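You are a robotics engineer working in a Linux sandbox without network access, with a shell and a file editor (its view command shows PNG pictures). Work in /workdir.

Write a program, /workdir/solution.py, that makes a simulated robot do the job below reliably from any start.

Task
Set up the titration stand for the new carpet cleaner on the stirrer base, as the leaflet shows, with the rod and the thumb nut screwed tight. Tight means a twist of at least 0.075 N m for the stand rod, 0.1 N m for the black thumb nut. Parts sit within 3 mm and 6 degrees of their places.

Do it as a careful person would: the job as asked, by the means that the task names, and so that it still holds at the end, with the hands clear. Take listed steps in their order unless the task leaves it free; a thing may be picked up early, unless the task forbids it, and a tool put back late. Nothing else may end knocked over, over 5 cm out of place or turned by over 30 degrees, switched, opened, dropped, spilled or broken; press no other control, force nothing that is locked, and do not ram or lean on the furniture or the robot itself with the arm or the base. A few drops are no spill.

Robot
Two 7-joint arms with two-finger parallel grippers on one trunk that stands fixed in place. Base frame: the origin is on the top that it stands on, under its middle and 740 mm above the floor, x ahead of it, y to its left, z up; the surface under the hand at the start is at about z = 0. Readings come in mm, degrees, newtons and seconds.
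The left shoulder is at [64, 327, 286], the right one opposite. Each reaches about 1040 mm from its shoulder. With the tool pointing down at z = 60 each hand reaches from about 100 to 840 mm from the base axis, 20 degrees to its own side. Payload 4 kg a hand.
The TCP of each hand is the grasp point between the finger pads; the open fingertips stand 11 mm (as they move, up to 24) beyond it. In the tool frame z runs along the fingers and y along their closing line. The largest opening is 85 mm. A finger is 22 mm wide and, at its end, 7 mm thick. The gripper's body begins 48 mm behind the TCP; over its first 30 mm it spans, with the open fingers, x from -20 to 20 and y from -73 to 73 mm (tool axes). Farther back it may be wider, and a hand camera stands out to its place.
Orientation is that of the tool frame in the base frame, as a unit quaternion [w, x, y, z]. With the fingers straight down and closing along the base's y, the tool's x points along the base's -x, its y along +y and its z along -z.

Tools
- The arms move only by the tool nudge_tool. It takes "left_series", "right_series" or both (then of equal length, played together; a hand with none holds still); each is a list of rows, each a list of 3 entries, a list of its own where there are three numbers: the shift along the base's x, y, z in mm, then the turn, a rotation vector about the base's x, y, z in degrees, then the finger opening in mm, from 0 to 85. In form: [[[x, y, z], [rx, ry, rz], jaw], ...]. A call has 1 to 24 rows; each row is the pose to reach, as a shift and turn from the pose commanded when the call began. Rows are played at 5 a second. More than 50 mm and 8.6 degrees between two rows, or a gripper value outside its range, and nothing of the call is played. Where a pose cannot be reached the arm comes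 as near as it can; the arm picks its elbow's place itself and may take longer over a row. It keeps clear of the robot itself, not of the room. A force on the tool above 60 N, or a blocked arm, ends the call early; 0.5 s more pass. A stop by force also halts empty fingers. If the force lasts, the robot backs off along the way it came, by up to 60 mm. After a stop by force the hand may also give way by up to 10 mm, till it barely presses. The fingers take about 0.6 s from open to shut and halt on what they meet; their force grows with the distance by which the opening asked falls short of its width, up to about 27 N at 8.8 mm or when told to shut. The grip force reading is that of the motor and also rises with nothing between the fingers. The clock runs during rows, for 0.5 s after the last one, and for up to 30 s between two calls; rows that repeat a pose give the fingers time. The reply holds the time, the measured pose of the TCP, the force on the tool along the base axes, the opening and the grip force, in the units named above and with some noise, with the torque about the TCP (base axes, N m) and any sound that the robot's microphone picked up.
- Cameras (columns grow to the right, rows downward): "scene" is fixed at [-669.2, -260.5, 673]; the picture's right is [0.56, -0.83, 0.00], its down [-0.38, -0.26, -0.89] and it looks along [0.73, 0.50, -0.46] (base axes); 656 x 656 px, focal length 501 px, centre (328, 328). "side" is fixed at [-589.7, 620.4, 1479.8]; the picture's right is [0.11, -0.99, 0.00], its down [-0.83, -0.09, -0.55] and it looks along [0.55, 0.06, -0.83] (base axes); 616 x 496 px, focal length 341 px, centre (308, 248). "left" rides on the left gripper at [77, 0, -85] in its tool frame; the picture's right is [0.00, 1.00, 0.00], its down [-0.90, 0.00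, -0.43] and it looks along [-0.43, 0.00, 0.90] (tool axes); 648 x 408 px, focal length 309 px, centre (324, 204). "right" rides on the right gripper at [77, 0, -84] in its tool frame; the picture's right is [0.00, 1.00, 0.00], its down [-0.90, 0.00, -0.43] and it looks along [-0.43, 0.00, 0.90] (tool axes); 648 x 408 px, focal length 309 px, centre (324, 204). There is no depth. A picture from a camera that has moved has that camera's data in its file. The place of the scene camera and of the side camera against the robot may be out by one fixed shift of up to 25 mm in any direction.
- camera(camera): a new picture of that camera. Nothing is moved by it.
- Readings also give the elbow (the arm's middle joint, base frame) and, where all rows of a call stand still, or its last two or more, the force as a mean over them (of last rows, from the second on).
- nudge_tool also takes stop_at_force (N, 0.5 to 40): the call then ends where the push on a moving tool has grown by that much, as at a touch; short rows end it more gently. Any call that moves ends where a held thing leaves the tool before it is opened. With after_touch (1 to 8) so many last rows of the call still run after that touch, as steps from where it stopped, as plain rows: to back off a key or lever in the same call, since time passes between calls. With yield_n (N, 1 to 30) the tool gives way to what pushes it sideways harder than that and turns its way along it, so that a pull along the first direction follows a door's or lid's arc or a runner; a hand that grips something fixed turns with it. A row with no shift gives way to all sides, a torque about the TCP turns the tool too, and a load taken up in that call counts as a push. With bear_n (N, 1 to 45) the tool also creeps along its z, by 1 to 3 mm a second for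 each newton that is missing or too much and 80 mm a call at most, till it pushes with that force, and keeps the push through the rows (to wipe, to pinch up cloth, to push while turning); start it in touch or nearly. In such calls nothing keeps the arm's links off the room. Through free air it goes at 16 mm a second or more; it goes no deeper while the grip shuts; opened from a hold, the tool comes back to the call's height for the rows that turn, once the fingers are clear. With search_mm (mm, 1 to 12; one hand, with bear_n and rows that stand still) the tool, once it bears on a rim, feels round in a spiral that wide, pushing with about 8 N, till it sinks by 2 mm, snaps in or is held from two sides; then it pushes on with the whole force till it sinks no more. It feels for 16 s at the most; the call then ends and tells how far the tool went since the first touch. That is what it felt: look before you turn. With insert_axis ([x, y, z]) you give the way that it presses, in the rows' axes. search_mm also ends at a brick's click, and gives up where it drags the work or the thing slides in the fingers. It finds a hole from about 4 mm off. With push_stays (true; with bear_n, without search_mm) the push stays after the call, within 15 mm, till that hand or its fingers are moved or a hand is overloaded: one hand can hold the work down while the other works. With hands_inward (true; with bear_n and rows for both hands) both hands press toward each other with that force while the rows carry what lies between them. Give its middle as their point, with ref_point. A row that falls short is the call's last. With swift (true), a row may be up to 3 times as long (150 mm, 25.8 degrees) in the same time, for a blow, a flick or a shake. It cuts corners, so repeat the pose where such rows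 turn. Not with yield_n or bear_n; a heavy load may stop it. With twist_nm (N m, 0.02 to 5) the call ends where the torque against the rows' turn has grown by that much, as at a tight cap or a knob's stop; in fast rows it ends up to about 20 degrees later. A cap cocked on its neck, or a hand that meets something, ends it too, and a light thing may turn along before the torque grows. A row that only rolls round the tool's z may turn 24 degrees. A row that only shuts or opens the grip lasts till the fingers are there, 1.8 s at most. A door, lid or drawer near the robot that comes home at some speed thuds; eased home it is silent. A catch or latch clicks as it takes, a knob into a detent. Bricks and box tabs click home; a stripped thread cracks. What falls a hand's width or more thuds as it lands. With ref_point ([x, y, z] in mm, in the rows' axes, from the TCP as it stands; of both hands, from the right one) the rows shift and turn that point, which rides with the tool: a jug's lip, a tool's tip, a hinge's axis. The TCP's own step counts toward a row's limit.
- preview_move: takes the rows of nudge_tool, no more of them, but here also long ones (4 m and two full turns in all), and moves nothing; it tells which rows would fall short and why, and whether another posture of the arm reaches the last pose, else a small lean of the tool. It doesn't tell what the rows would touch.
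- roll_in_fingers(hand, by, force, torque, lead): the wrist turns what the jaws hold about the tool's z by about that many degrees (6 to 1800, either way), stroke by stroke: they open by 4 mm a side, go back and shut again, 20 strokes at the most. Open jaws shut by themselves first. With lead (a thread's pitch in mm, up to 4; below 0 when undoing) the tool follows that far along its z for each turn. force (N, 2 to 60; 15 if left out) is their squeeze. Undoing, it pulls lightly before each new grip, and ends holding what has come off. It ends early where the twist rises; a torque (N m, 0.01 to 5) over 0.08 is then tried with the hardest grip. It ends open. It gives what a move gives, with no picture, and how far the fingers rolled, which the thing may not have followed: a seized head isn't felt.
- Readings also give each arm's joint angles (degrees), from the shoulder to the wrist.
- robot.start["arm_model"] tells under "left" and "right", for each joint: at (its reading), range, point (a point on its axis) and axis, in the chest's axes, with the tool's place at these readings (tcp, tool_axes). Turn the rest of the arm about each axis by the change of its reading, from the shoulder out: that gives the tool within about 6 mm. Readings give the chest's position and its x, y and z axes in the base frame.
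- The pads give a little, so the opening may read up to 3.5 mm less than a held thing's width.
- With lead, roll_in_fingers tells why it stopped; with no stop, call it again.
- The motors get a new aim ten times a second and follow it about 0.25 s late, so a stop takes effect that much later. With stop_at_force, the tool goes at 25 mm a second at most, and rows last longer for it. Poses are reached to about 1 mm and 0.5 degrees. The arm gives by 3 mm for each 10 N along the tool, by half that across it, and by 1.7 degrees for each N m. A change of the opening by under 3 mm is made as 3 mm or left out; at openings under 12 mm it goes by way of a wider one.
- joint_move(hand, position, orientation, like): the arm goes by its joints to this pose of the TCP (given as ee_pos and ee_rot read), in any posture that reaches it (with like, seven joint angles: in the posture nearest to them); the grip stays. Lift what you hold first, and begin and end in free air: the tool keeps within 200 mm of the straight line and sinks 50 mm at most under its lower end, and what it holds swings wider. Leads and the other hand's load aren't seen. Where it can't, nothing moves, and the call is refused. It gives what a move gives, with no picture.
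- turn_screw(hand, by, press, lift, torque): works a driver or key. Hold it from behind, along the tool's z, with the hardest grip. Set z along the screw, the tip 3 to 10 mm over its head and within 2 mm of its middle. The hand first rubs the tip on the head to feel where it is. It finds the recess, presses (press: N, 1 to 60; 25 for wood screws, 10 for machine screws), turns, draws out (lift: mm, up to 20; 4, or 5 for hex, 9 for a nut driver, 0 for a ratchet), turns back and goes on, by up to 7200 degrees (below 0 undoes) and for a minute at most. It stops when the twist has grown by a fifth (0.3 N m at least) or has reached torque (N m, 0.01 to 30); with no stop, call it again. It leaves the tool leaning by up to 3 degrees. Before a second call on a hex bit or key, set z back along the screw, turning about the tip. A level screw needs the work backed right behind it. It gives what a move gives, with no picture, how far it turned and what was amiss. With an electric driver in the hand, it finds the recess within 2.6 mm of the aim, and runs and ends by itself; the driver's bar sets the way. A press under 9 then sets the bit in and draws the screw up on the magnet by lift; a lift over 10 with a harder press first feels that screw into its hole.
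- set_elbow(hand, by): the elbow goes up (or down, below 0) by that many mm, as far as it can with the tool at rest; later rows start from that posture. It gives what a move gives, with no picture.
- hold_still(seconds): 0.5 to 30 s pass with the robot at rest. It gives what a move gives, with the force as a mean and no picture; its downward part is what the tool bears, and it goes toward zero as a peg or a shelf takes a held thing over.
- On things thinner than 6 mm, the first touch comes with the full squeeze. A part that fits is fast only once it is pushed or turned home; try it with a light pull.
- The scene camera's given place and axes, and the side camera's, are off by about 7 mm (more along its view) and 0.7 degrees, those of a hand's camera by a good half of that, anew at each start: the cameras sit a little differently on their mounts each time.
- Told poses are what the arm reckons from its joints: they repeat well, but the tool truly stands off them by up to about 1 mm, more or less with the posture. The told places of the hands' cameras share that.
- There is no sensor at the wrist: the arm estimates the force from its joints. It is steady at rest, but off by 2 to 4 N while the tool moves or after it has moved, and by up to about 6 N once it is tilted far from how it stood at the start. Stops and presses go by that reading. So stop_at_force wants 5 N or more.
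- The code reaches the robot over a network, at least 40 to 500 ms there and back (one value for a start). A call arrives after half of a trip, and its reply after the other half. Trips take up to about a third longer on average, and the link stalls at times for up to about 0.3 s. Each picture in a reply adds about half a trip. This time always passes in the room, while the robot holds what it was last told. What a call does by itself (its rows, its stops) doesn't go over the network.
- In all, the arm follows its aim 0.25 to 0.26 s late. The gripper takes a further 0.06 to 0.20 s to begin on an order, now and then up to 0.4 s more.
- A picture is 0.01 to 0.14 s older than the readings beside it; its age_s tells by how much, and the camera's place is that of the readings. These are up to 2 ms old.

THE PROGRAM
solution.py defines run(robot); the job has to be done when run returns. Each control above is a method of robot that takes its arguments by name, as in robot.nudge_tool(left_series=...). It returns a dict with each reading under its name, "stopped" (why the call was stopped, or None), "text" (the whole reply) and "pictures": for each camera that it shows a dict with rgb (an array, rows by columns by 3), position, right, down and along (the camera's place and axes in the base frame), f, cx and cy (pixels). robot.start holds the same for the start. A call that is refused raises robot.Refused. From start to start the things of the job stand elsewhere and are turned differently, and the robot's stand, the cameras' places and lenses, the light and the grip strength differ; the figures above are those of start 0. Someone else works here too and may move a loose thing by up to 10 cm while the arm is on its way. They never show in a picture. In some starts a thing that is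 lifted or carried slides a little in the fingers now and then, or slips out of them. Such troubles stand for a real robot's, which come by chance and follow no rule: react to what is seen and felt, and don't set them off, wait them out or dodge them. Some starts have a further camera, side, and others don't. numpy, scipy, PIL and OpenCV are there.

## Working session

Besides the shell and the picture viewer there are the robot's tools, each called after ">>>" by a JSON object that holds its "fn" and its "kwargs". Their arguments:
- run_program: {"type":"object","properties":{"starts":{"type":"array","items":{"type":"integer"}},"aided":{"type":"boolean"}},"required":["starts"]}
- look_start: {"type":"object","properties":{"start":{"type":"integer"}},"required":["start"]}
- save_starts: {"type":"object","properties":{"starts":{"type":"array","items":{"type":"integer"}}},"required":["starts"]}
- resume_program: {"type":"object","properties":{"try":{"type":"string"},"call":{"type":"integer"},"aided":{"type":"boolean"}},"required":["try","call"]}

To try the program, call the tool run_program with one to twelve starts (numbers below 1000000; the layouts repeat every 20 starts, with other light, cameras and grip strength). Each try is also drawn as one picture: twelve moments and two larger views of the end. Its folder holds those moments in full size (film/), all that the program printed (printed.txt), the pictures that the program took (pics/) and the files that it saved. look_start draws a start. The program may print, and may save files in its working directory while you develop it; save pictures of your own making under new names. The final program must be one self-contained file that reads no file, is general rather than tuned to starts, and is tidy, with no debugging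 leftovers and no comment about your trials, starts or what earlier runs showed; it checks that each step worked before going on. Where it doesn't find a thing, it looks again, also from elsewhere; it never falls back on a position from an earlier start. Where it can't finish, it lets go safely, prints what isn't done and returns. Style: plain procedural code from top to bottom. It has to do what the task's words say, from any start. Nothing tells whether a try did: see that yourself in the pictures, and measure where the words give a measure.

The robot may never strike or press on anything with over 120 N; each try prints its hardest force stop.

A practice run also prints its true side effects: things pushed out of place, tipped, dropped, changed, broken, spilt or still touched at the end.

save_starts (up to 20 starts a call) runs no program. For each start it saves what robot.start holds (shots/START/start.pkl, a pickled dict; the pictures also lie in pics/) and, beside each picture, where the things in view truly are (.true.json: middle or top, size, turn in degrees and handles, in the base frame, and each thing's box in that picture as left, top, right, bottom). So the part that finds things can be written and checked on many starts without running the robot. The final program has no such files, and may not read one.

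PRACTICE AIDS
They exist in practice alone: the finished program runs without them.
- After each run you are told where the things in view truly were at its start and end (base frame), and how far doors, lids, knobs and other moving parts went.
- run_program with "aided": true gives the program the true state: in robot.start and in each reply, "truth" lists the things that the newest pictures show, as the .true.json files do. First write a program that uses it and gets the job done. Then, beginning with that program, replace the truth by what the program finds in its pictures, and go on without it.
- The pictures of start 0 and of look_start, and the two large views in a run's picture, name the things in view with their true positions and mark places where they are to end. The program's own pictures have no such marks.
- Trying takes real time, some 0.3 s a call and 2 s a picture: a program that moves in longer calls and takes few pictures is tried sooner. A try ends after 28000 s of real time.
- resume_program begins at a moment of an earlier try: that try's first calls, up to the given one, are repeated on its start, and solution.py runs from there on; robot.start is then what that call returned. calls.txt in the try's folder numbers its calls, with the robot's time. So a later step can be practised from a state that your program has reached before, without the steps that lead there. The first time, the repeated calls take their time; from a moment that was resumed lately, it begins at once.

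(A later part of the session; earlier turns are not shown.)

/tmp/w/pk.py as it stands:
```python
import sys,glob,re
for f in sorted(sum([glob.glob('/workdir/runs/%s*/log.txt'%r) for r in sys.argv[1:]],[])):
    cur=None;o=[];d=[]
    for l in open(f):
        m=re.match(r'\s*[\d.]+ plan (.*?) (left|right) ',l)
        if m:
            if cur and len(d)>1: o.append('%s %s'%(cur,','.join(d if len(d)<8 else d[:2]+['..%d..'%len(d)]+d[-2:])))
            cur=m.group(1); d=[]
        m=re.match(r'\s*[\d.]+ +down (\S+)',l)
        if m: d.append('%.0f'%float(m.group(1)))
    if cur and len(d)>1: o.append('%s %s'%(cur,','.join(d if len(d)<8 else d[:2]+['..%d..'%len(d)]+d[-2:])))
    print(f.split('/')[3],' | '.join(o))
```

```bash
cd /workdir; for s in 26 28; do echo ==== $s; cut -c1-170 runs/028_start$s/log.txt | grep -v "find\|down" | head -150; done
```

```text
==== 26
  80.3 calibrate left 9 0.85 err [ 0.6  0.  -0. ] yaw -0 tilt 0 [-1.9  1.4 -4.9  0.1 -0.1 -0. ]
  80.3 calibrate right 3 0.88 err [-0.3 -0.   0. ] yaw 0 tilt 0 [-1.7  3.   1.1  0.2  0.  -0.3]
 165.6 calibrate left 15 0.88 err [ 1.   0.1 -0. ] yaw -0 tilt 0 [-2.4  0.8 -5.3  0.1 -0.1 -0.1]
 165.6 calibrate right 8 0.90 err [-0.7 -0.9 -0.3] yaw -0 tilt 0 [-2.2  5.1  1.9  0.3  0.1 -0.3]
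 165.6 plan stand rod left tilt 0.0 cost 1.9 (0, 137) 30 [0. 0.]
 203.2     recognise stand rod 0.73 err [ 0.1 -0.4  0. ] yaw 0 tilt 0
 205.7     recognise stand rod 0.82 err [0.1 0.1 0. ] yaw 0 tilt 0
 213.3     hold stand rod 0.67 op 12.2 [-0.  -0.8  0. ] err [ 0.9 -0.1  0. ] yaw 0 tilt 0
 216.9     hold stand rod 0.76 op 12.2 [0. 0. 0.] err [-0.1  0.3 -0.5] yaw 0 tilt 0
 222.2     hold stand rod 0.77 op 12.2 [-0.  -0.2 -1.8] err [-1.5  2.  -1.8] yaw -0 tilt 0
 222.2     stand 0.81 [-0.4  0. ] 0.13
 239.5 SEAT stand rod err [ -1.1   1.6 -84. ] yaw 0 tilt 0
 240.8     recognise stand rod 0.85 err [0.3 0.3 0.7] yaw 1 tilt 0
 240.8 screw stand rod left 1.3257687888547358
 248.8     recognise stand rod 0.91 err [ 0.2  0.1 -0.5] yaw 1 tilt 0
 451.2   screwed stand rod -0.4 14 the twist at the wrist rose to the torque asked for 42.0 [0.05, 0.49, -0.01]
 453.8     recognise stand rod 0.93 err [0.4 0.4 0.2] yaw -83 tilt 0
 453.8 plan long red spacer left tilt -24.0 cost 6.1 (0, 68) 41.5 [0. 0.]
 466.3     recognise long red spacer 0.83 err [-0.3  0.4  0. ] yaw 90 tilt 0
 468.8     recognise long red spacer 0.81 err [-0.   0.2  0. ] yaw 90 tilt 0
 475.1     hold long red spacer 0.78 op 23.9 [0.  0.1 0. ] err [0.2 0.3 0. ] yaw 90 tilt 0
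 478.4     hold long red spacer 0.58 op 23.9 [-0.  -0.1 -5.5] err [ 0.7  0.2 -0.1] yaw 90 tilt 1
 484.5     hold long red spacer 0.55 op 23.9 [-0.  -0.7  2.1] err [ 1.1 -1.4  2.2] yaw 90 tilt 1
 484.5     stand 0.79 [0.6 0. ] 0.31
 515.9 SEAT long red spacer err [   0.8   -1.5 -201. ] yaw 90 tilt 1
 517.1     recognise long red spacer 0.74 err [-0.  -0.3  0. ] yaw 89 tilt 0
 517.1 plan beaker left tilt 0.0 cost 1.7 (0, 70) 78 [0. 0.]
 528.0     recognise beaker 0.91 err [0.3 0.3 0. ] yaw -0 tilt 0
 530.7     recognise beaker 0.94 err [0.3 0.3 0. ] yaw -0 tilt 0
 537.1     hold beaker 0.86 op 59.3 [-0.   1.1  0. ] err [0.4 0.4 0. ] yaw -1 tilt 0
 540.4     hold beaker 0.75 op 59.3 [-0.  -0.2  0.2] err [-0.5  0.1  0.6] yaw -0 tilt 0
 551.7     hold beaker 0.35 op 59.3 [0. 0. 0.] err [-2.9 -0.5  0.2] yaw 0 tilt 0
 551.7     stand 0.88 [-0.2  0.3] -0.09
 563.6     hold beaker 0.70 op 59.3 [ 0.  -1.9  0.4] err [ 0.2 -1.2  0.5] yaw 2 tilt 0
 570.9 SEAT beaker err [ -2.1  -1.2 -13. ] yaw 0 tilt 0
 572.1     recognise beaker 0.46 err [-0.5 -0.5  0. ] yaw -2 tilt 0
 572.1 TROUBLE beaker the beaker is not where it was
 600.6     recognise beaker 0.56 err [-0.4 -0.2  0. ] yaw -1 tilt 0
 638.8     recognise beaker 0.59 err [-0.3  0.1  0. ] yaw -1 tilt 0
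 638.8 plan stir bar left tilt 0.0 cost 7.3 (0, 4) 26 [0. 0.]
 653.0     recognise stir bar 0.80 err [-0.2  1.   0. ] yaw -179 tilt 0
 656.2     recognise stir bar 0.76 err [-0.6  1.4  0. ] yaw 179 tilt 0
 662.3     hold stir bar 0.35 op 8.4 [ 0.  0. -0.] err [-0.6  1.4  0. ] yaw -180 tilt 0
 665.9     hold stir bar 0.35 op 8.4 [0. 0. 0.] err [-1.3  1.  -0.4] yaw -180 tilt 0
 677.5     hold stir bar 0.35 op 8.4 [ 0. -0. -0.] err [-2.1 -1.1 -0.1] yaw 179 tilt 0
 677.5     stand 0.88 [ 0.1 -0. ] 0.03
 686.9 SEAT stir bar err [ -2.2  -1.3 -89. ] yaw 179 tilt 0
 691.4     stand 0.78 [0.3 0.1] -0.10
 691.4   in beaker 0.99 [-2.5  0.8] -0 err [-0.1 -0.3  0. ] yaw 179 tilt 0
 691.4 plan temperature probe left tilt 0.0 cost 1.7 (0, 108) 32 [0. 0.]
 704.1     recognise temperature probe 0.88 err [0.6 0.  0. ] yaw 0 tilt 0
 706.6     recognise temperature probe 0.86 err [ 0.4 -0.4  0. ] yaw 0 tilt 0
 713.4     hold temperature probe 0.66 op 13.7 [-0.  -0.8  0. ] err [ 0.3 -0.2  0. ] yaw 0 tilt 0
 717.0     hold temperature probe 0.79 op 13.7 [-0.  -0.2 -0.2] err [-0.3 -0.  -0.3] yaw 0 tilt 0
 725.7     hold temperature probe 0.69 op 13.7 [-0.   0.2 -0.7] err [-1.4  0.8 -1.6] yaw 0 tilt 0
 725.7     stand 0.81 [-0.5 -0.6] 0.04
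 725.7   in beaker 0.93 [-2.5  1. ] -0 err [0.  0.3 0. ] yaw 179 tilt 0
 725.7   push [-20.   0.   0.] [-14.  -0.   0.] 1.0
 729.2     hold temperature probe 0.70 op 13.7 [-0.   0.4 -0.9] err [-1.4  0.4 -2.1] yaw 0 tilt 0
 745.1     hold temperature probe 0.71 op 13.7 [ 0.  -0.1 -0.2] err [-1.1  0.5 -2.5] yaw 0 tilt 0
 745.1     stand 0.79 [-0.2  0.3] -0.05
 745.1   in beaker 0.94 [-0.5  0.5] 1 err [0.6 1.2 0. ] yaw -180 tilt 0
 770.0 plan electrode head left tilt -12.0 cost 3.1 (26, 10) 76 [15.  0.]
 785.8     recognise electrode head 0.93 err [0.2 0.1 0. ] yaw -0 tilt 0
 788.7     recognise electrode head 0.95 err [-0.4 -0.1  0. ] yaw -0 tilt 0
 795.1     hold electrode head 0.91 op 58.1 [0.  0.7 0. ] err [-0.1 -0.6  0. ] yaw -0 tilt 0
 798.7     hold electrode head 0.86 op 58.1 [0.  0.3 0.2] err [-0.3  0.2  0.5] yaw -0 tilt 0
 811.2     hold electrode head 0.48 op 58.1 [-0.  -2.  -1.4] err [-1.   0.6 -0.9] yaw 0 tilt 0
 811.2     stand 0.89 [0.5 0.3] 0.17
 823.0     hold electrode head 0.59 op 58.1 [-0.   0.   0.4] err [-0.6  0.7 -1.1] yaw 0 tilt 0
 863.0 SEAT electrode head err [ -0.8   0.4 -80. ] yaw 0 tilt 0
 864.2     recognise electrode head 0.82 err [ 0.3 -0.3  0. ] yaw 1 tilt 0
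 864.2 plan temperature probe left tilt 0.0 cost 2.0 (0, 108) 32 [0. 0.]
 872.8     recognise temperature probe 0.86 err [-0.3 -0.4  0. ] yaw 19 tilt 0
 875.4     recognise temperature probe 0.86 err [-0.6 -0.4  0. ] yaw 19 tilt 0
 882.1     hold temperature probe 0.71 op 13.7 [-0.  -0.4  0. ] err [-0.1 -0.4  0. ] yaw 18 tilt 1
 885.8     hold temperature probe 0.76 op 13.7 [ 0.  -0.2 -0. ] err [-0.2 -0.9  0.4] yaw 18 tilt 0
 892.9     hold temperature probe 0.78 op 13.7 [ 0.   0.3 -1.1] err [-0.9  0.1 -1.5] yaw 18 tilt 0
 892.9     stand 0.80 [-0.1 -0.4] -0.07
 892.9     recognise electrode head 0.79 err [ 0.3 -0.2  0. ] yaw 0 tilt 0
 912.2 SEAT temperature probe err [  -0.5    0.  -101. ] yaw 18 tilt 0
 913.5     recognise temperature probe 0.82 err [-0.1 -0.   0. ] yaw 17 tilt 0
 913.5 plan pH electrode left tilt 0.0 cost 2.2 (0, 112) 35.6 [0. 0.]
 921.6     recognise pH electrode 0.87 err [-0.2 -0.9  0. ] yaw 0 tilt 0
 924.2     recognise pH electrode 0.84 err [-0.2 -0.9  0. ] yaw 0 tilt 0
 930.8     hold pH electrode 0.63 op 17.1 [ 0.  -0.4  0. ] err [-0.2  0.  -0. ] yaw 0 tilt 0
 934.4     hold pH electrode 0.66 op 17.1 [ 0.  -0.4 -0.5] err [ 0.5 -0.4 -0.5] yaw 0 tilt 0
 946.7     hold pH electrode 0.48 op 17.1 [-0.   0.3 -0.6] err [-2.1 -0.2 -0.7] yaw -1 tilt 0
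 946.7     stand 0.82 [-0.1  0.2] -0.12
 946.7     recognise electrode head 0.94 err [-0.5 -0.5  0. ] yaw 1 tilt 0
 966.3 SEAT pH electrode err [  -3.1   -0.3 -106. ] yaw -0 tilt 0
 967.5     recognise pH electrode 0.71 err [0.1 0.6 0. ] yaw -0 tilt 0
 967.5 plan short black spacer left tilt 0.0 cost 4.2 (0, 36) 41.5 [0. 0.]
 975.0     recognise short black spacer 0.90 err [ 0.1 -0.1  0. ] yaw -72 tilt 0
 977.9     recognise short black spacer 0.88 err [ 0.4 -0.1  0. ] yaw -72 tilt 0
 984.1     hold short black spacer 0.76 op 23.9 [ 0.  -0.5  0. ] err [0.2 0.3 0. ] yaw -72 tilt 0
 987.5     hold short black spacer 0.86 op 23.9 [-0.   0.3  0.2] err [-0.   0.4  0.3] yaw -72 tilt 0
 992.8     hold short black spacer 0.70 op 23.9 [-0.  -1.6  0.4] err [0.7 0.3 0.5] yaw -72 tilt 0
 992.8     stand 0.85 [-0.5  0. ] 0.10
 992.8     recognise electrode head 0.76 err [-0.1 -0.1  0. ] yaw 0 tilt 0
1011.7 SEAT short black spacer err [   0.2   -1.2 -101. ] yaw -72 tilt 0
1013.0     recognise short black spacer 0.82 err [ 0.4 -0.5  0. ] yaw -72 tilt 0
1013.0 plan burette left tilt 0.0 cost 0.9 (0, 146) 30 [0. 0.]
1018.4     recognise burette 0.90 err [-0.3  0.1  0. ] yaw 1 tilt 0
1020.9     recognise burette 0.89 err [-0.2  0.   0. ] yaw 1 tilt 0
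1027.5     hold burette 0.84 op 12.2 [-0.  -0.4  0. ] err [ 0.1 -0.7  0. ] yaw -0 tilt 0
1030.7     hold burette 0.69 op 12.2 [0.  0.1 0.3] err [ 0.1 -0.7 -0.2] yaw 15 tilt 0
1036.6     hold burette 0.68 op 12.2 [-0.  -0.3 -0.4] err [ 0.5 -0.3  0.1] yaw 14 tilt 0
1036.6     stand 0.82 [0.3 0.2] 0.01
1036.6     recognise electrode head 0.76 err [-0.  -0.2  0. ] yaw -0 tilt 0
1051.0 SEAT burette err [  0.8  -0.6 -62. ] yaw 15 tilt 0
1052.2     recognise burette 0.77 err [0.5 0.2 0. ] yaw 13 tilt 0
1052.2 plan burette arm left tilt 18.0 cost 4.0 (0, 6) 48 [0. 0.]
1059.5     recognise burette arm 0.94 err [-0.3  0.7  0. ] yaw 0 tilt 0
1062.5     recognise burette arm 0.96 err [-0.3  0.8  0. ] yaw 0 tilt 0
1068.6     hold burette arm 0.94 op 30.0 [ 0.  -1.1  0. ] err [ 0.1 -0.3  0. ] yaw 0 tilt 0
1072.2     hold burette arm 0.87 op 30.0 [0.  0.1 0.2] err [-0.  -0.3  0. ] yaw 0 tilt 0
1078.2     hold burette arm 0.74 op 30.0 [0.  0.2 0. ] err [ 0.2 -0.5  0. ] yaw -0 tilt 0
1078.2     stand 0.83 [-0.  -0.1] 0.08
1078.2     recognise electrode head 0.75 err [-0.3 -0.   0. ] yaw -0 tilt 0
1096.5 SEAT burette arm err [ -0.3  -0.1 -96. ] yaw -0 tilt 0
1097.7     recognise burette arm 0.89 err [0.4 0.1 0. ] yaw -0 tilt 0
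1097.7 plan thumb nut left tilt 0.0 cost 4.4 (0, 18) 47.5 [0. 0.]
1106.4     recognise thumb nut 0.82 err [-0.3  0.1  0. ] yaw -6 tilt 0
1109.1     recognise thumb nut 0.78 err [-0.1 -0.2  0. ] yaw -6 tilt 0
1115.0     hold thumb nut 0.69 op 29.6 [-0.  -0.5  0. ] err [-0.1 -0.8  0.1] yaw -7 tilt 0
1118.3     hold thumb nut 0.46 op 29.6 [0.  0.  0.3] err [ 0.5  0.  -0.1] yaw -7 tilt 0
1125.3     hold thumb nut 0.59 op 29.6 [ 0.  -0.4  2.3] err [ 0.8 -1.1  2.4] yaw -6 tilt 0
1125.3     stand 0.82 [ 0.2 -0. ] -0.03
1125.3     recognise electrode head 0.78 err [-0.3 -0.2  0. ] yaw -0 tilt 0
1136.8 SEAT thumb nut err [ -0.   -1.5 -41. ] yaw -7 tilt 0
1138.0     recognise thumb nut 0.83 err [0.4 0.5 0. ] yaw -7 tilt 0
1138.0 screw thumb nut left 6.762515592900806
1146.6     recognise thumb nut 0.75 err [0.3 0.2 1.1] yaw -7 tilt 0
1352.9   screwed thumb nut 1.1 14 the twist at the wrist rose to the torque asked for 61.0 [0.06, -0.02, -0.03]
1355.5     recognise thumb nut 0.61 err [0.7 0.2 0.5] yaw -47 tilt 0
1355.5 plan funnel left tilt 0.0 cost 2.2 (0, 44) 54 [0. 0.]
1362.0     recognise funnel 0.90 err [ 0.2 -0.5  0. ] yaw 0 tilt 0
1364.6     recognise funnel 0.88 err [ 0.2 -0.3  0. ] yaw 0 tilt 0
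1370.7     hold funnel 0.77 op 35.0 [-0.  -1.3  0. ] err [ 0.3 -0.5  0. ] yaw 0 tilt 1
1373.6     hold funnel 0.77 op 35.0 [-0.  -0.1  0.2] err [-0.  -0.5  0.3] yaw 0 tilt 1
1380.4     hold funnel 0.79 op 34.6 [0.  0.7 1.4] err [-0.7  0.5 -0.6] yaw -0 tilt 0
1380.4     stand 0.88 [ 0.2 -0.1] 0.04
1380.4     recognise electrode head 0.60 err [-0.2 -0.2  0. ] yaw -0 tilt 0
1393.2 SEAT funnel err [ -0.6   1.3 -51. ] yaw -0 tilt 0
1394.4     recognise funnel 0.93 err [-0.3  0.3  0. ] yaw -0 tilt 0
1436.2 plan yellow vial left tilt 0.0 cost 3.1 (0, 48) 43 [0. 0.]
1442.1     recognise yellow vial 0.92 err [0.4 0.5 0. ] yaw -1 tilt 0
1445.4     recognise yellow vial 0.89 err [0.3 0.7 0. ] yaw -1 tilt 0
1452.7     hold yellow vial 0.79 op 24.7 [-0.  -0.9 -0. ] err [-0.2  0.5  0. ] yaw -1 tilt 0
==== 28
  87.4 calibrate left 9 0.89 err [-1.7 -0.2  0. ] yaw -0 tilt 0 [ 0.6 -3.6  1.4  0.1 -0.  -0. ]
  87.4 calibrate right 3 0.83 err [ 0.   0.5 -0. ] yaw 0 tilt 0 [ 0.8 -0.8 -0.1  0.2 -0.6 -0.2]
 179.2 calibrate left 14 0.90 err [-0.3 -0.3 -0.2] yaw -0 tilt 0 [-0.2 -4.1  1.6  0.1  0.  -0. ]
 179.2 calibrate right 9 0.86 err [-0.7 -0.1 -0.1] yaw 0 tilt 0 [ 1.  -0.2  0.1  0.2 -0.6 -0.2]
 179.2 plan stand rod left tilt 0.0 cost 1.8 (0, 137) 30 [0. 0.]
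 218.4     recognise stand rod 0.81 err [0.2 0.2 0. ] yaw -0 tilt 0
 221.5     recognise stand rod 0.82 err [0.2 0.  0. ] yaw -0 tilt 0
 230.2     hold stand rod 0.78 op 11.9 [-0.   0.7  0. ] err [-0.5  0.2  0. ] yaw -0 tilt 0
 234.3     hold stand rod 0.89 op 11.9 [-0.  -0.2 -0.3] err [-0.5 -0.1 -0.2] yaw -0 tilt 0
 238.8     hold stand rod 0.75 op 11.9 [0.  0.3 0.3] err [ 0.4 -1.3  0. ] yaw -0 tilt 0
 238.8     stand 0.86 [-0.1  0.1] 0.08
 257.1 SEAT stand rod err [  1.   -0.5 -84. ] yaw 0 tilt 0
 258.4     recognise stand rod 0.88 err [-0.4 -0.1  0.1] yaw 0 tilt 0
 258.4 screw stand rod left 1.2825139305921565
 267.0     recognise stand rod 0.91 err [-0.8 -0.4  0.1] yaw 0 tilt 0
 485.7   screwed stand rod -0.2 15 the twist at the wrist rose to the torque asked for 2.0 [0.0, -0.1, 0.01]
 488.6     recognise stand rod 0.93 err [-0.6 -0.7  0.2] yaw -45 tilt 0
 488.6 plan long red spacer right tilt -24.0 cost 5.9 (0, 68) 41.5 [0. 0.]
 504.4     recognise long red spacer 0.85 err [-0.4 -0.3  0. ] yaw -13 tilt 0
 507.9     recognise long red spacer 0.86 err [-0.6 -0.3  0. ] yaw -13 tilt 0
 514.9     hold long red spacer 0.80 op 24.1 [-0.  -0.1  0. ] err [-0.7 -0.2  0. ] yaw -13 tilt 0
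 518.9     hold long red spacer 0.83 op 24.1 [-0.   0.2 -1.2] err [ 0.  -0.5 -1. ] yaw -13 tilt 0
 526.1     hold long red spacer 0.64 op 23.8 [0.  0.2 2.8] err [-0.3  0.6  1.3] yaw -7 tilt 1
 526.1     stand 0.89 [-0.2 -0.1] -0.07
 558.7 SEAT long red spacer err [  -1.     0.6 -203. ] yaw -7 tilt 1
 560.2     recognise long red spacer 0.84 err [-0.2 -0.1  0. ] yaw -7 tilt 0
 560.2 plan beaker right tilt 0.0 cost 1.6 (0, 70) 78 [0. 0.]
 567.3     recognise beaker 0.85 err [ 0.4 -0.6  0. ] yaw 0 tilt 0
 570.4     recognise beaker 0.84 err [ 0.4 -0.3  0. ] yaw -0 tilt 0
 577.6     hold beaker 0.84 op 59.0 [0.  0.1 0. ] err [-0.5 -0.2  0.1] yaw -0 tilt 0
 581.5     hold beaker 0.68 op 59.0 [-0.   0.1 -0.3] err [ 0.4 -0.1 -0.3] yaw -2 tilt 0
 587.0     hold beaker 0.46 op 59.0 [-0.  -0.3 -0.5] err [ 0.4 -1.1 -0.5] yaw -1 tilt 0
 587.0     stand 0.83 [-0.  -0.2] 0.05
 601.6 SEAT beaker err [  0.   -1.4 -56. ] yaw -1 tilt 0
 603.0     recognise beaker 0.49 err [-0.   0.2  0. ] yaw -2 tilt 0
 603.0 TROUBLE beaker the beaker is not where it was
 640.1     recognise beaker 0.49 err [-0.1 -0.5  0. ] yaw -1 tilt 0
 869.5 TROUBLE beaker not found: beaker
 918.0     recognise beaker 0.49 err [ 0.1 -0.4  0. ] yaw -1 tilt 0
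1142.0 TROUBLE beaker not found: beaker
1194.1     recognise beaker 0.50 err [ 0.  -0.5  0. ] yaw -3 tilt 0
1422.4 TROUBLE beaker not found: beaker
1474.0     recognise beaker 0.50 err [ 0.  -0.5  0. ] yaw -2 tilt 0
1701.2 TROUBLE beaker not found: beaker
1753.6     recognise beaker 0.49 err [-0.1 -0.5  0. ] yaw -1 tilt 0
1983.3 TROUBLE beaker not found: beaker
2035.0     recognise beaker 0.48 err [ 0.1 -0.4  0. ] yaw -1 tilt 0
2262.6 TROUBLE beaker not found: beaker
2314.1     recognise beaker 0.50 err [ 0.2 -0.4  0. ] yaw -2 tilt 0
2538.7 TROUBLE beaker not found: beaker
2586.4     recognise beaker 0.48 err [ 0.  -0.4  0. ] yaw -1 tilt 0
2811.2 TROUBLE beaker not found: beaker
2858.9     recognise beaker 0.51 err [ 0.  -0.5  0. ] yaw -2 tilt 0
3083.0 TROUBLE beaker not found: beaker
3083.0 STOPPED the beaker could not be set up
3103.6 END cpu 381
```

```bash
cd /workdir; echo ==== 32; grep -n "vial" runs/028_start32/log.txt | cut -c1-170; echo ==== 30; grep -n "beaker\|TROUBLE" runs/028_start30/log.txt | cut -c1-170 | head -50; echo ==== 39;  grep -n "green\|TROUBLE" runs/028_start39/log.txt | cut -c1-170 | head -30; echo === 34; grep -n -B12 -A12 "TROUBLE" runs/028_start34/log.txt | cut -c1-170 | head -90
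```

```text
==== 32
15: 174.6     find yellow vial  0.87 0.92 err [-1.1  1.   0. ] yaw 8 tilt 0
16: 174.6     find green vial  0.91 0.94 err [-1.1  1.6  0. ] yaw -5 tilt 0
169:1411.6     find yellow vial  0.81 0.92 err [-1.1  0.3  0. ] yaw 10 tilt 0
170:1411.6 plan yellow vial left tilt -18.0 cost 3.9 (0, 48) 43 [0. 0.]
171:1421.4     recognise yellow vial 0.81 err [-0.6  0.4  0. ] yaw 10 tilt 0
172:1424.5     recognise yellow vial 0.88 err [-0.6  0.5  0. ] yaw 10 tilt 0
173:1431.5     hold yellow vial 0.56 op 24.4 [-0.  -1.4  0. ] err [-0.5  1.6 -0. ] yaw 12 tilt 0
174:1435.4     hold yellow vial 0.68 op 24.4 [-0.   0.2  0.1] err [ 0.3  1.5 -0.3] yaw 12 tilt 0
175:1448.2     hold yellow vial 0.54 op 24.4 [ 0.  -0.2  0.3] err [0.1 1.2 1.5] yaw 11 tilt 0
179:1463.0 SEAT yellow vial err [  0.1   0.9 -62. ] yaw 11 tilt 0
180:1464.3     recognise yellow vial 0.58 err [1.6 1.5 0. ] yaw 11 tilt 0
181:1516.0     find green vial  0.90 0.92 err [-1.1  1.   0. ] yaw -3 tilt 0
182:1516.0 plan green vial left tilt 12.0 cost 2.9 (0, 48) 43 [0. 0.]
183:1529.5     recognise green vial 0.92 err [-1.2  1.   0. ] yaw -3 tilt 0
184:1532.6     recognise green vial 0.92 err [-1.3  1.4  0. ] yaw -3 tilt 0
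185:1539.7     hold green vial 0.76 op 24.9 [ 0.  -0.2  0. ] err [-0.6  1.3 -0. ] yaw -3 tilt 0
186:1543.6     hold green vial 0.67 op 24.9 [-0.  -0.3 -0.3] err [-0.6  1.3 -0.3] yaw -3 tilt 0
187:1550.7     hold green vial 0.80 op 24.9 [-0.   0.1 -0. ] err [-1.   0.4  0.2] yaw -3 tilt 0
191:1565.8 SEAT green vial err [ -1.4   0.1 -63. ] yaw -3 tilt 0
192:1567.2     recognise green vial 0.84 err [-0.6  0.7  0. ] yaw -3 tilt 0
==== 30
17: 192.2     find beaker  1.00 0.92 err [ 0.1 -0.6  0. ] yaw -1 tilt 0
43: 557.5 plan beaker left tilt 0.0 cost 1.6 (0, 70) 78 [0. 0.]
44: 575.3     recognise beaker 0.04 err [-45.7  76.8   0. ] yaw 5 tilt 0
45: 575.3 TROUBLE beaker the beaker is not where it was
46: 609.3     find beaker  1.11 0.94 err [-0.6 -0.8  0. ] yaw 0 tilt 0
47: 646.1     find beaker  1.03 0.88 err [-0.6 -0.5  0. ] yaw -0 tilt 0
48: 646.1 plan beaker left tilt 0.0 cost 1.6 (0, 70) 78 [0. 0.]
49: 653.8     recognise beaker 0.90 err [-0.4 -0.6  0. ] yaw -0 tilt 0
50: 656.6     recognise beaker 0.84 err [-0.4 -0.6  0. ] yaw -1 tilt 0
51: 663.1     hold beaker 0.71 op 59.6 [-0.   0.4  0. ] err [-0.2 -0.9  0. ] yaw -2 tilt 0
52: 666.9     hold beaker 0.71 op 59.6 [0.  0.  0.2] err [ 0.  -0.7 -0.1] yaw -1 tilt 0
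53: 678.6     hold beaker 0.35 op 59.6 [ 0.  0. -0.] err [2.5 0.8 0.3] yaw -1 tilt 0
56: 692.4 SEAT beaker err [  2.7   1.2 -56. ] yaw -1 tilt 0
57: 693.7     recognise beaker 0.49 err [-0.2 -0.7  0. ] yaw 2 tilt 0
58: 693.7 TROUBLE beaker the beaker is not where it was
59: 722.4     recognise beaker 0.64 err [-0.  -1.2  0. ] yaw -1 tilt 0
60: 762.1     recognise beaker 0.69 err [-0.2 -1.1  0. ] yaw -0 tilt 0
70: 818.3   in beaker 0.58 [ -4.2 -15.2] -4 err [-16.3   3.7 -89. ] yaw -3 tilt 2
72: 822.2   in beaker 0.71 [ -4. -13.] 6 err [-14.2   3.2 -89. ] yaw 6 tilt 2
80: 859.7   in beaker 0.92 [1.8 0.7] -3 err [-0.6 -0.6  0. ] yaw -0 tilt 0
85: 879.2   in beaker 0.96 [1.2 1. ] -2 err [-0.7 -1.4  0. ] yaw 0 tilt 0
==== 39
14: 181.6     find green vial  0.89 0.94 err [ 0.7 -0.5  0. ] yaw -5 tilt 0
188:1482.5 TROUBLE green vial the green vial is not where it was
189:1550.1     find green vial  0.89 0.94 err [ 0.5 -0.3  0. ] yaw -2 tilt 0
190:1557.0 TROUBLE green vial the green vial was not found
191:1623.9     find green vial  0.89 0.94 err [ 0.6 -0.3  0. ] yaw -5 tilt 0
192:1630.3 TROUBLE green vial the green vial was not found
193:1697.7     find green vial  0.89 0.93 err [ 0.5 -0.2  0. ] yaw -2 tilt 0
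194:1704.6 TROUBLE green vial the green vial was not found
195:1771.4     find green vial  0.89 0.96 err [ 0.6 -0.5  0. ] yaw -5 tilt 0
196:1777.8 TROUBLE green vial the green vial was not found
197:1844.9     find green vial  0.89 0.93 err [ 0.4 -0.4  0. ] yaw -5 tilt 0
198:1851.5 TROUBLE green vial the green vial was not found
199:1918.1     find green vial  0.89 0.95 err [ 0.6 -0.3  0. ] yaw -5 tilt 0
200:1924.7 TROUBLE green vial the green vial was not found
201:1991.5     find green vial  0.89 0.95 err [ 0.5 -0.4  0. ] yaw -8 tilt 0
202:1997.9 TROUBLE green vial the green vial was not found
203:2064.7     find green vial  0.89 0.95 err [ 0.5 -0.4  0. ] yaw -5 tilt 0
204:2070.9 TROUBLE green vial the green vial was not found
205:2138.1     find green vial  0.89 0.93 err [ 0.4 -0.3  0. ] yaw -5 tilt 0
206:2144.6 TROUBLE green vial the green vial was not found
207:2144.6 STOPPED the green vial could not be set up
=== 34
78- 743.2   arrival left 1.0107441900866079 0.22921656127372195 stopped (left hand): the held thing left the tool; the commanded pose is now the measured one time_s: 743.
79-left_ee_pos: [121.6, 47.2, 389.7]
80-left_ee_rot: [0.001, 0.708, -0.706, 0.001]
81-left_ft_force: [1.6, 1.6, 0.2]
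82-left_ft_torque: [-0.08, 0.22, -0.09]
83-left_opening: 0.0
84-left_grasp_force: 20.3
85-left_joint angles: [74.1, -3.4, -3.0, 94.6, -0.2, 88.7, 12.7]
86-left_elbow: [57.8, 356.1, 706.0]
87-right_ee_pos: [304.4, -217.0, 400.4]
88-right_ee_rot: [0.0, 0.976, 0.218, -0.001]
89-right_ft_force: [-0.6, 0.1
90: 743.2 TROUBLE stir bar the left hand did not get where it was sent
91- 787.7     find temperature probe lying 0.93 0.89 err [ 62.2 -14.7   9.4] yaw -91 tilt 90
92- 787.7     find temperature probe lying 0.93 0.45 err [-62.7  16.2  12.1] yaw -91 tilt 90
93- 823.5     find temperature probe lying 0.96 0.77 err [ 64.  -14.9   9.5] yaw -90 tilt 90
94- 823.5     find temperature probe lying 0.96 0.39 err [-62.4  16.5   9.9] yaw -91 tilt 90
95- 823.5     find temperature probe lying 0.73 0.66 err [ 70.  -16.3   9.4] yaw -90 tilt 90
96- 823.5     find temperature probe lying 0.73 0.35 err [-55.2   6.6  11.6] yaw -82 tilt 90
97- 823.5 plan electrode head left tilt -12.0 cost 2.4 (26, 10) 76 [0. 0.]
98- 840.6     recognise electrode head 0.96 err [-0.6  0.9  0. ] yaw -0 tilt 0
99- 844.2     recognise electrode head 0.96 err [-0.5  0.7  0. ] yaw -0 tilt 0
100- 851.4     hold electrode head 0.93 op 58.0 [0.  0.2 0. ] err [-0.4  0.6  0. ] yaw -0 tilt 0
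101- 855.6     hold electrode head 0.92 op 58.0 [-0.  -0.1  0.6] err [-0.2  0.3  0.4] yaw -0 tilt 0
102- 862.2     hold electrode head 0.87 op 58.0 [ 0.  -0.1  0.3] err [ 0.1 -0.1  0.8] yaw -0 tilt 0
103- 862.2     stand 0.92 [-0.1  0.5] 0.19
104- 872.6     down 75.9 [0. 0.] lag [ 0.1 -0.1] [0.1 0.2] [0.1, 1.7, -1.4] stopped in row 6 (left hand): the force on the tool changed 
105- 875.3     hold electrode head 0.68 op 58.0 [-0.   0.   0.4] err [ 0.4 -0.4  0.5] yaw 0 tilt 0
106- 888.1     down 1.1 [0. 0.] lag [-0.2  0.1] [-0.1 -0.1] [0.6, 1.3, -0.5] stopped in row 22 (left hand): the force on the tool changed
107- 891.6 SEAT electrode head err [  0.1  -0.3 -80. ] yaw 0 tilt 0
108- 893.1     recognise electrode head 0.92 err [-0.3 -0.   0. ] yaw 0 tilt 0
109: 893.1 TROUBLE temperature probe no grip on the temperature probe was found
110: 893.1 TROUBLE temperature probe no grip on the temperature probe was found
111: 893.1 TROUBLE temperature probe no grip on the temperature probe was found
112: 893.1 TROUBLE temperature probe no grip on the temperature probe was found
113: 893.1 TROUBLE temperature probe no grip on the temperature probe was found
114: 893.1 TROUBLE temperature probe no grip on the temperature probe was found
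115: 893.1 TROUBLE temperature probe no grip on the temperature probe was found
116: 893.1 TROUBLE temperature probe no grip on the temperature probe was found
117: 893.1 TROUBLE temperature probe no grip on the temperature probe was found
118: 893.1 TROUBLE temperature probe no grip on the temperature probe was found
119- 893.1 STOPPED the temperature probe could not be set up
120- 917.7 END cpu 53
```

```bash
cd /workdir; for s in 22 24 25 26 27 28 29 30 32 33 34 39; do echo "== $s: $(grep -c . runs/028_start$s/log.txt) $(grep TROUBLE runs/028_start$s/log.txt | cut -c1-90 | head -4 | tr '\n' ';')"; grep "screwed\|END" runs/028_start$s/log.txt | cut -c1-150; done; python3 /tmp/w/pk.py 028 | tail -30
```

```text
== 22: 190  550.5 TROUBLE long red spacer the long red spacer is not where it was;
 486.6   screwed stand rod -0.5 14 the twist at the wrist rose to the torque asked for 42.0 [0.03, -0.07, -0.12]
1387.9   screwed thumb nut -0.2 14 the twist at the wrist rose to the torque asked for 101.0 [-0.29, -0.18, 0.02]
1606.7 END cpu 51
== 24: 178 
 424.2   screwed stand rod -0.9 14 the twist at the wrist rose to the torque asked for 42.0 [-0.03, 0.02, -0.12]
1106.3   screwed thumb nut 0.9 14 the twist at the wrist rose to the torque asked for 93.0 [-0.09, -0.04, -0.18]
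1313.8 END cpu 43
== 25: 192 
 443.4   screwed stand rod -0.8 15 the twist at the wrist rose to the torque asked for 2.0 [0.06, 0.0, -0.03]
1174.1   screwed thumb nut 1.2 14 the twist at the wrist rose to the torque asked for 101.0 [-0.25, -0.04, -0.1]
1360.2 END cpu 45
== 26: 205  572.1 TROUBLE beaker the beaker is not where it was;
 451.2   screwed stand rod -0.4 14 the twist at the wrist rose to the torque asked for 42.0 [0.05, 0.49, -0.01]
1352.9   screwed thumb nut 1.1 14 the twist at the wrist rose to the torque asked for 61.0 [0.06, -0.02, -0.03]
1575.8 END cpu 48
== 27: 187  825.6 TROUBLE burette arm the burette arm is not where it was;
 438.4   screwed stand rod -0.6 15 the twist at the wrist rose to the torque asked for 2.0 [0.05, 0.05, 0.29]
1173.7   screwed thumb nut 0.7 14 the twist at the wrist rose to the torque asked for 101.0 [-0.08, 0.07, 0.04]
1376.6 END cpu 49
== 28: 289  603.0 TROUBLE beaker the beaker is not where it was; 869.5 TROUBLE beaker not found: beaker;1142.0 TROUBLE beaker not found: beaker;1422.4 TROUBLE beaker not found: beaker;
 485.7   screwed stand rod -0.2 15 the twist at the wrist rose to the torque asked for 2.0 [0.0, -0.1, 0.01]
3103.6 END cpu 381
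== 29: 197 
 447.3   screwed stand rod -1.5 15 the twist at the wrist rose to the torque asked for 2.0 [-0.14, -0.38, -0.22]
1229.2   screwed thumb nut 0.4 14 the twist at the wrist rose to the torque asked for 92.0 [0.02, -0.05, -0.02]
1419.6 END cpu 47
== 30: 204  575.3 TROUBLE beaker the beaker is not where it was; 693.7 TROUBLE beaker the beaker is not where it was;
 489.8   screwed stand rod -0.2 14 the twist at the wrist rose to the torque asked for 42.0 [-0.11, -0.02, -0.09]
1482.8   screwed thumb nut 0.4 14 the twist at the wrist rose to the torque asked for 92.0 [0.05, 0.12, -0.06]
1705.3 END cpu 55
== 32: 193 
 478.6   screwed stand rod -1.1 15 the twist at the wrist rose to the torque asked for 2.0 [0.19, -0.25, -0.04]
1332.4   screwed thumb nut 0.3 14 the twist at the wrist rose to the torque asked for 124.0 [-0.27, -0.4, 0.01]
1577.5 END cpu 49
== 33: 208 
 471.8   screwed stand rod -0.5 14 the twist at the wrist rose to the torque asked for 56.0 [0.06, 0.12, -0.03]
1290.8   screwed thumb nut -0.6 14 the twist at the wrist rose to the torque asked for 93.0 [0.04, 0.22, 0.12]
1514.2 END cpu 49
== 34: 120  743.2 TROUBLE stir bar the left hand did not get where it was sent; 893.1 TROUBLE temperature probe no grip on the temperature probe was found; 893.1 TROUBLE temperature probe no grip on the temperature probe was found; 893.1 TROUBLE temperature probe no grip on the temperature probe was found;
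 491.9   screwed stand rod -0.9 15 the twist at the wrist rose to the torque asked for 2.0 [-0.07, 0.15, -0.02]
 917.7 END cpu 53
== 39: 208 1482.5 TROUBLE green vial the green vial is not where it was;1557.0 TROUBLE green vial the green vial was not found;1630.3 TROUBLE green vial the green vial was not found;1704.6 TROUBLE green vial the green vial was not found;
 478.1   screwed stand rod -1.1 14 the twist at the wrist rose to the torque asked for 42.0 [-0.07, 0.24, 0.05]
1330.1   screwed thumb nut 0.5 14 the twist at the wrist rose to the torque asked for 101.0 [0.3, 0.2, -0.03]
2144.6 END cpu 74
028_start22 
028_start24 
028_start25 thumb nut 20,20,..14..,20,6
028_start26 beaker 9,1 | electrode head 75,75,..8..,75,-0
028_start27 
028_start28 
028_start29 
028_start30 thumb nut 20,7
028_start32 temperature probe 81,0 | thumb nut 19,6
028_start33 electrode head 76,76,..28..,76,0
028_start34 electrode head 76,1
028_start39 electrode head 76,76,..19..,76,0 | short black spacer 54,54,-0
```

```bash
cd /workdir; ls runs | tr '\n' ' '; echo; grep -l "left the tool\|slipped" runs/*/log.txt runs/*/printed.txt runs/*/calls.txt 2>/dev/null | tr '\n' ' '; echo; grep -h "left the tool" runs/*/calls.txt | cut -c1-200 | head -20; head -c 1500 runs/028_start34/calls.txt; cat runs/028_start34/printed.txt | head
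```

```text
002_start2 003_start2 004_start2 005_start2 006_start2 007_start2 008_start2 009_start2 010_start2 011_start2 012_start2 013_start2 014_start2 015_start0 016_start0 016_start1 016_start2 016_start3 017_start0 017_start1 017_start2 017_start3 017_start4 017_start5 017_start6 017_start7 017_start8 017_start9 018_start5 019_start5 020_start5 021_start10 021_start11 021_start12 021_start13 021_start14 021_start15 021_start16 021_start17 021_start18 021_start19 021_start21 021_start23 022_start1 022_start11 022_start5 023_start1 023_start2 023_start5 024_start1 024_start2 024_start5 025_start16 025_start19 025_start2 025_start5 026_start0 026_start2 026_start5 026_start8 027_start0 027_start19 027_start3 027_start8 028_start22 028_start24 028_start25 028_start26 028_start27 028_start28 028_start29 028_start30 028_start32 028_start33 028_start34 028_start39 
runs/021_start21/log.txt runs/022_start11/log.txt runs/022_start5/log.txt runs/023_start1/log.txt runs/023_start2/log.txt runs/023_start5/log.txt runs/025_start5/log.txt runs/027_start0/log.txt runs/028_start34/log.txt runs/021_start21/printed.txt 
1 1.8 s nudge_tool
2 3.9 s nudge_tool
3 5.2 s nudge_tool
4 7.5 s nudge_tool
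5 16.5 s joint_move
6 17.9 s hold_still
7 18.4 s camera
8 26.6 s joint_move
9 29.0 s joint_move
10 30.5 s hold_still
11 30.9 s camera
12 33.5 s joint_move
13 35.0 s hold_still
14 35.4 s camera
15 38.0 s joint_move
16 39.5 s hold_still
17 39.9 s camera
18 43.2 s joint_move
19 44.6 s hold_still
20 45.0 s camera
21 47.5 s joint_move
22 49.0 s hold_still
23 49.4 s camera
24 51.9 s joint_move
25 53.4 s hold_still
26 53.8 s camera
27 56.2 s joint_move
28 57.6 s hold_still
29 58.1 s camera
30 60.5 s joint_move
31 63.3 s joint_move
32 64.7 s hold_still
33 65.2 s camera
34 70.5 s joint_move
35 75.5 s joint_move
36 78.3 s joint_move
37 79.7 s hold_still
38 80.1 s camera
39 82.9 s joint_move
40 84.4 s hold_still
41 84.8 s camera
42 88.1 s joint_move
43 89.6 s hold_still
44 90.0 s camera
45 102.2 s joint_move
46 103.6 s hold_still
47 104.1 s camera
48 109.0 s joint_move
49 110.5 s hold_still
50 110.9 s camera
51 115.5 s joint_move
52 117.0 s hold_still
53 117.4 s camera
54 119.3 s joint_move
55 123.7 s joint_move
56 125.2 s hold_still
57 125.6 s camera
58 130.6 s joint_move
59 132.0 s hold_still
60 132.5 s camera
61 140.6 s joint_move
62 145.2 s joint_move
63 149.8 s joint_move
64 151.2 s hold_still
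65 151.6 s camera
66 157.1 s joint_move
67 158.6 s hold_still
68 159.0 s camera
69 163.1 s joint_move
70 164.5 s hold_still
71 165.0 s camera
72 168.8 s joint_move
73 170.3 s hold_still
74 170.7 s camera
75 174.9 s jostir bar: the left hand did not get where it was sent
temperature probe: no grip on the temperature probe was found
temperature probe: no grip on the temperature probe was found
temperature probe: no grip on the temperature probe was found
temperature probe: no grip on the temperature probe was found
temperature probe: no grip on the temperature probe was found
temperature probe: no grip on the temperature probe was found
temperature probe: no grip on the temperature probe was found
temperature probe: no grip on the temperature probe was found
temperature probe: no grip on the temperature probe was found
```

```bash
cd /workdir; cat dev/off.py dev/data.py /tmp/w/mc.py /tmp/t9.py; cat dev/exp_drop.py; nproc; free -g
```

```text
# offline helpers: load the sources into one namespace
import sys,glob,types,json,pickle,numpy as np
sys.path.insert(0,'/workdir/dev')
from truth import truth,start
np.set_printoptions(precision=2,suppress=True,linewidth=170)
def load(skip=('9',)):
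    M=types.ModuleType('sol')
    for f in sorted(glob.glob('/workdir/dev/src/*.py')):
        if not f.split('/')[-1].startswith(skip): exec(compile(open(f).read(),f,'exec'),M.__dict__)
    return M
NAMES={'titration beaker':'beaker','large stir bar':'stir bar','long red spacer':'long red spacer','short black spacer':'short black spacer','electrode head':'electrode head','plug-head pH electrode':'pH electrode','temperature probe':'temperature probe','short burette':'burette','burette arm':'burette arm','burette funnel':'funnel','green cleaner vial':'green vial','yellow cleaner vial':'yellow vial','stand rod':'stand rod','black thumb nut':'thumb nut','leaflet':'leaflet','titration stirrer base':'stand'}
def pose_of(M,t):
    n=NAMES[t['name']]; T=M.at(t['centre'][0],t['centre'][1],t['foot_top_z'][0],t['yaw'])
    return T@M.at(y={'stand':6.5,'burette':-4.5,'leaflet':-96.5}.get(n,0))
def true_world(M,things):
    W={NAMES[t['name']]:pose_of(M,t) for t in things if t['name'] in NAMES and 'centre' in t}
    if 'stand' in W: W['rack']=W['stand']@M.at(250,40)
    return W
import pickle,glob,numpy as np,cv2
RUNS=['017_start%d'%i for i in range(10)]+['021_start%d'%i for i in (10,11,12,13,14,15,16,17,18,19,21,23)]
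def metas(run):
    out=[]
    with open('/workdir/runs/%s/meta.pkl'%run,'rb') as f:
        while True:
            try: out.append(pickle.load(f))
            except EOFError: return out
def tile(ims,path='/workdir/dev/m.png',W=1950):
    x=y=h=0;pos=[]
    for im in ims:
        if x+im.shape[1]>W and x>0: x=0;y+=h;h=0
        pos.append((x,y));x+=im.shape[1]+2;h=max(h,im.shape[0]+2)
    C=np.zeros((y+h,max(p[0]+im.shape[1] for p,im in zip(pos,ims)),3),np.uint8)
    for (x,y),im in zip(pos,ims): C[y:y+im.shape[0],x:x+im.shape[1]]=im
    cv2.imwrite(path,C[:,:,::-1])
def lab(im,t):
    im=np.ascontiguousarray(im); cv2.putText(im,t,(3,12),cv2.FONT_HERSHEY_SIMPLEX,.42,(255,255,0),1,cv2.LINE_AA); return im
# planner on displaced parts
import sys; sys.path.insert(0,'/workdir/dev')
from pv import *
M=load(); M.note=print; rng=np.random.default_rng(int(sys.argv[1])+int(sys.argv[3])); n_=int(sys.argv[2]); bad=[];tot=0;way=0
def solve(n):
    global way
    for k in range(4):
        if M.plan_to_seat(n): return True
        try: mv,q,place=M.plan_making_way(n); M.world[mv]=place@M.turn(2,q['turn']); way+=1
        except M.Trouble: return False
    return False
for r in RUNS[:20][int(sys.argv[1])::2]:
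    setup(M); M.seated.clear(); M.world.update(tw(M,sv(r)))
    for n in M.PARTS:
        if n in M.LOOSE:
            W=dict(M.world)
            for k in range(n_):
                for _ in range(100):
                    a=rng.uniform(0,6.283); d=rng.uniform(50,100)
                    P=M.at(d*np.cos(a),d*np.sin(a))@W[n]@M.turn(2,rng.uniform(-30,30))
                    if M.clearance(P,M.balls_of(M.SHAPES[n]),M.obstacles(without=[n]))>20 and P[0,3]>-30: break
                else: continue
                M.world[n]=P; tot+=1
                if not solve(n): bad.append((r,n,P)); print(r[9:],n,P[:2,3],'%.0f'%M.heading(P),'stand frame',(np.linalg.inv(W['stand'])@P)[:2,3],flush=True)
                M.world.update(W)
        M.world[n]=M.seat_of(n); M.seated.append(n)
print('total',tot,'bad',len(bad),'way',way); pickle.dump(bad,open('/tmp/w/bad%s.pkl'%sys.argv[1],'wb'))
import sys; sys.path.insert(0,'/workdir/dev')
from pv import *
M=load(); M.note=print
for r in RUNS[:20][int(sys.argv[1])::2]:
    setup(M); M.seated.clear(); M.world.update(tw(M,sv(r))); o=[]; t=time.time()
    for n in M.PARTS:
        p=M.plan_to_seat(n)
        if p is None:
            try:
                mv,q,place=M.plan_making_way(n); M.world[mv]=place@M.turn(2,q['turn']); o.append('[WAY %s %.0f]'%(mv,q['cost'])); p=M.plan_to_seat(n)
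            except M.Trouble: pass
        o.append('%s:%s'%(n.split()[-1][:4],'%s%.0f/%d%s%s'%(p['hand'][0],p['cost'],p['tilt'],'y%d'%p['point'][0] if p['point'][0] else '','n' if p['opening']<M.PARTS[n]['width']+10 else '') if p else 'NONE'))
        M.world[n]=M.seat_of(n); M.seated.append(n)
    print(r[9:],*o,'%.0fs'%(time.time()-t),flush=True)

def run(robot):
    state.update(robot=robot, readings=robot.start, clutter=285.0, lost={})
    for hand in HANDS:
        state[hand] = dict(jaw=85.0, load=None, mount=np.zeros(6), shift=np.zeros(3))
        state[hand]["aim"] = measured(hand)
    rng = np.random.default_rng(int(abs(robot.start['left_ee_pos'][0] * 10)))
    survey()
    # facets of the beaker
    plan = plan_to_seat('beaker'); hand = plan['hand']; park(other(hand)); set_jaw(hand, 72, hold=0)
    travel(hand, raised(world['beaker'] @ plan['grip'], plan['above']), plan['swivels'][0])
    check_surroundings('beaker', take_picture(hand))
    for d in np.arange(-15, 16, 3.0):
        g = world['beaker'] @ turn(2, d) @ plan['grip']
        slide(hand, g, step=10, force=10); set_jaw(hand, 0, hold=2); take_picture(hand)
        r = np.linalg.inv(SEEN['beaker'][0]) @ measured(hand)
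        note('FACET', '%.1f' % np.degrees(np.arctan2(r[1, 1], r[0, 1])), opening_of(hand)); set_jaw(hand, 72)
    rise(hand, 120)
    used = []
    for name in ['stand rod', 'burette', 'funnel', 'pH electrode', 'temperature probe', 'beaker', 'long red spacer', 'yellow vial', 'green vial', 'short black spacer', 'thumb nut', 'electrode head', 'burette arm']:
        try:
            height = float(rng.choice([60, 120, 220])) if name in LOOSE else float(rng.choice([120, 200]))
            places = np.array([world["stand"] @ at(x, y) for x in range(-500, 351, 40) for y in range(-200, 201, 40)])
            sol = obstacles(without=[name]) + [cylinder(40, 0, 60, *u) for u in used]
            room = np.minimum(distance(places[:, :3, 3] + 30 * UP, sol, 130.0), distance(places[:, :3, 3] + 150 * UP, sol, 130.0))
            room[places[:, 0, 3] < 120] = 0
            far = np.linalg.norm(places[:, :2, 3] - world["stand"][:2, 3], axis=1)
            for place in places[np.argsort(far / 12 - room)[:12]]:
                plan = plan_move(name, raised(place, 30), None)
                if plan: break
            hand = plan['hand']
            pick(name, plan)
            travel(hand, raised(place @ turn(2, plan['turn']) @ np.linalg.inv(state[hand]['load'][1]), max(height, 60)), plan['swivels'][1])
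            rows = [[[0, 0, 0], [0, 0, 0], 0.0]]
            v = rng.normal(size=2) * 6
            rows = [[[v[0] * k, v[1] * k, 0], [0, 0, 0], 85.0 if k > 1 else 0.0] for k in range(1, 6)]
            state['readings'] = robot.nudge_tool(**{hand + '_series': rows}); state[hand].update(aim=measured(hand), jaw=85.0, load=None)
            note('DROP', name, height, place[:2, 3], state['readings']['stopped'], state['readings'].get('sound'))
            state['readings'] = robot.hold_still(seconds=2)
            rise(hand, 60)
            centre = place[:3, 3]
            for roll, elevation, span in ((0, 70, 330), (-80, 70, 330), (80, 70, 330)):
                SEEN.pop(name, None)
                if look_at(hand, centre * [1, 1, 0], span, elevation, roll) and name in SEEN:
                    centre = SEEN[name][0][:3, 3]
                    note('  REST', name, [t for t in state['last']['truth'] if TRUE.get(t['name']) == name])
            used.append(centre[:2])
        except Exception as t:
            note('FAILED', name, repr(t))
            try: recover()
            except Exception as t: note('FAILED recover', repr(t)); state['lost'].clear()
    sweep_table()
2
               total        used        free      shared  buff/cache   available
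Mem:               3           0           3           0           0           3
Swap:              0           0           0
```

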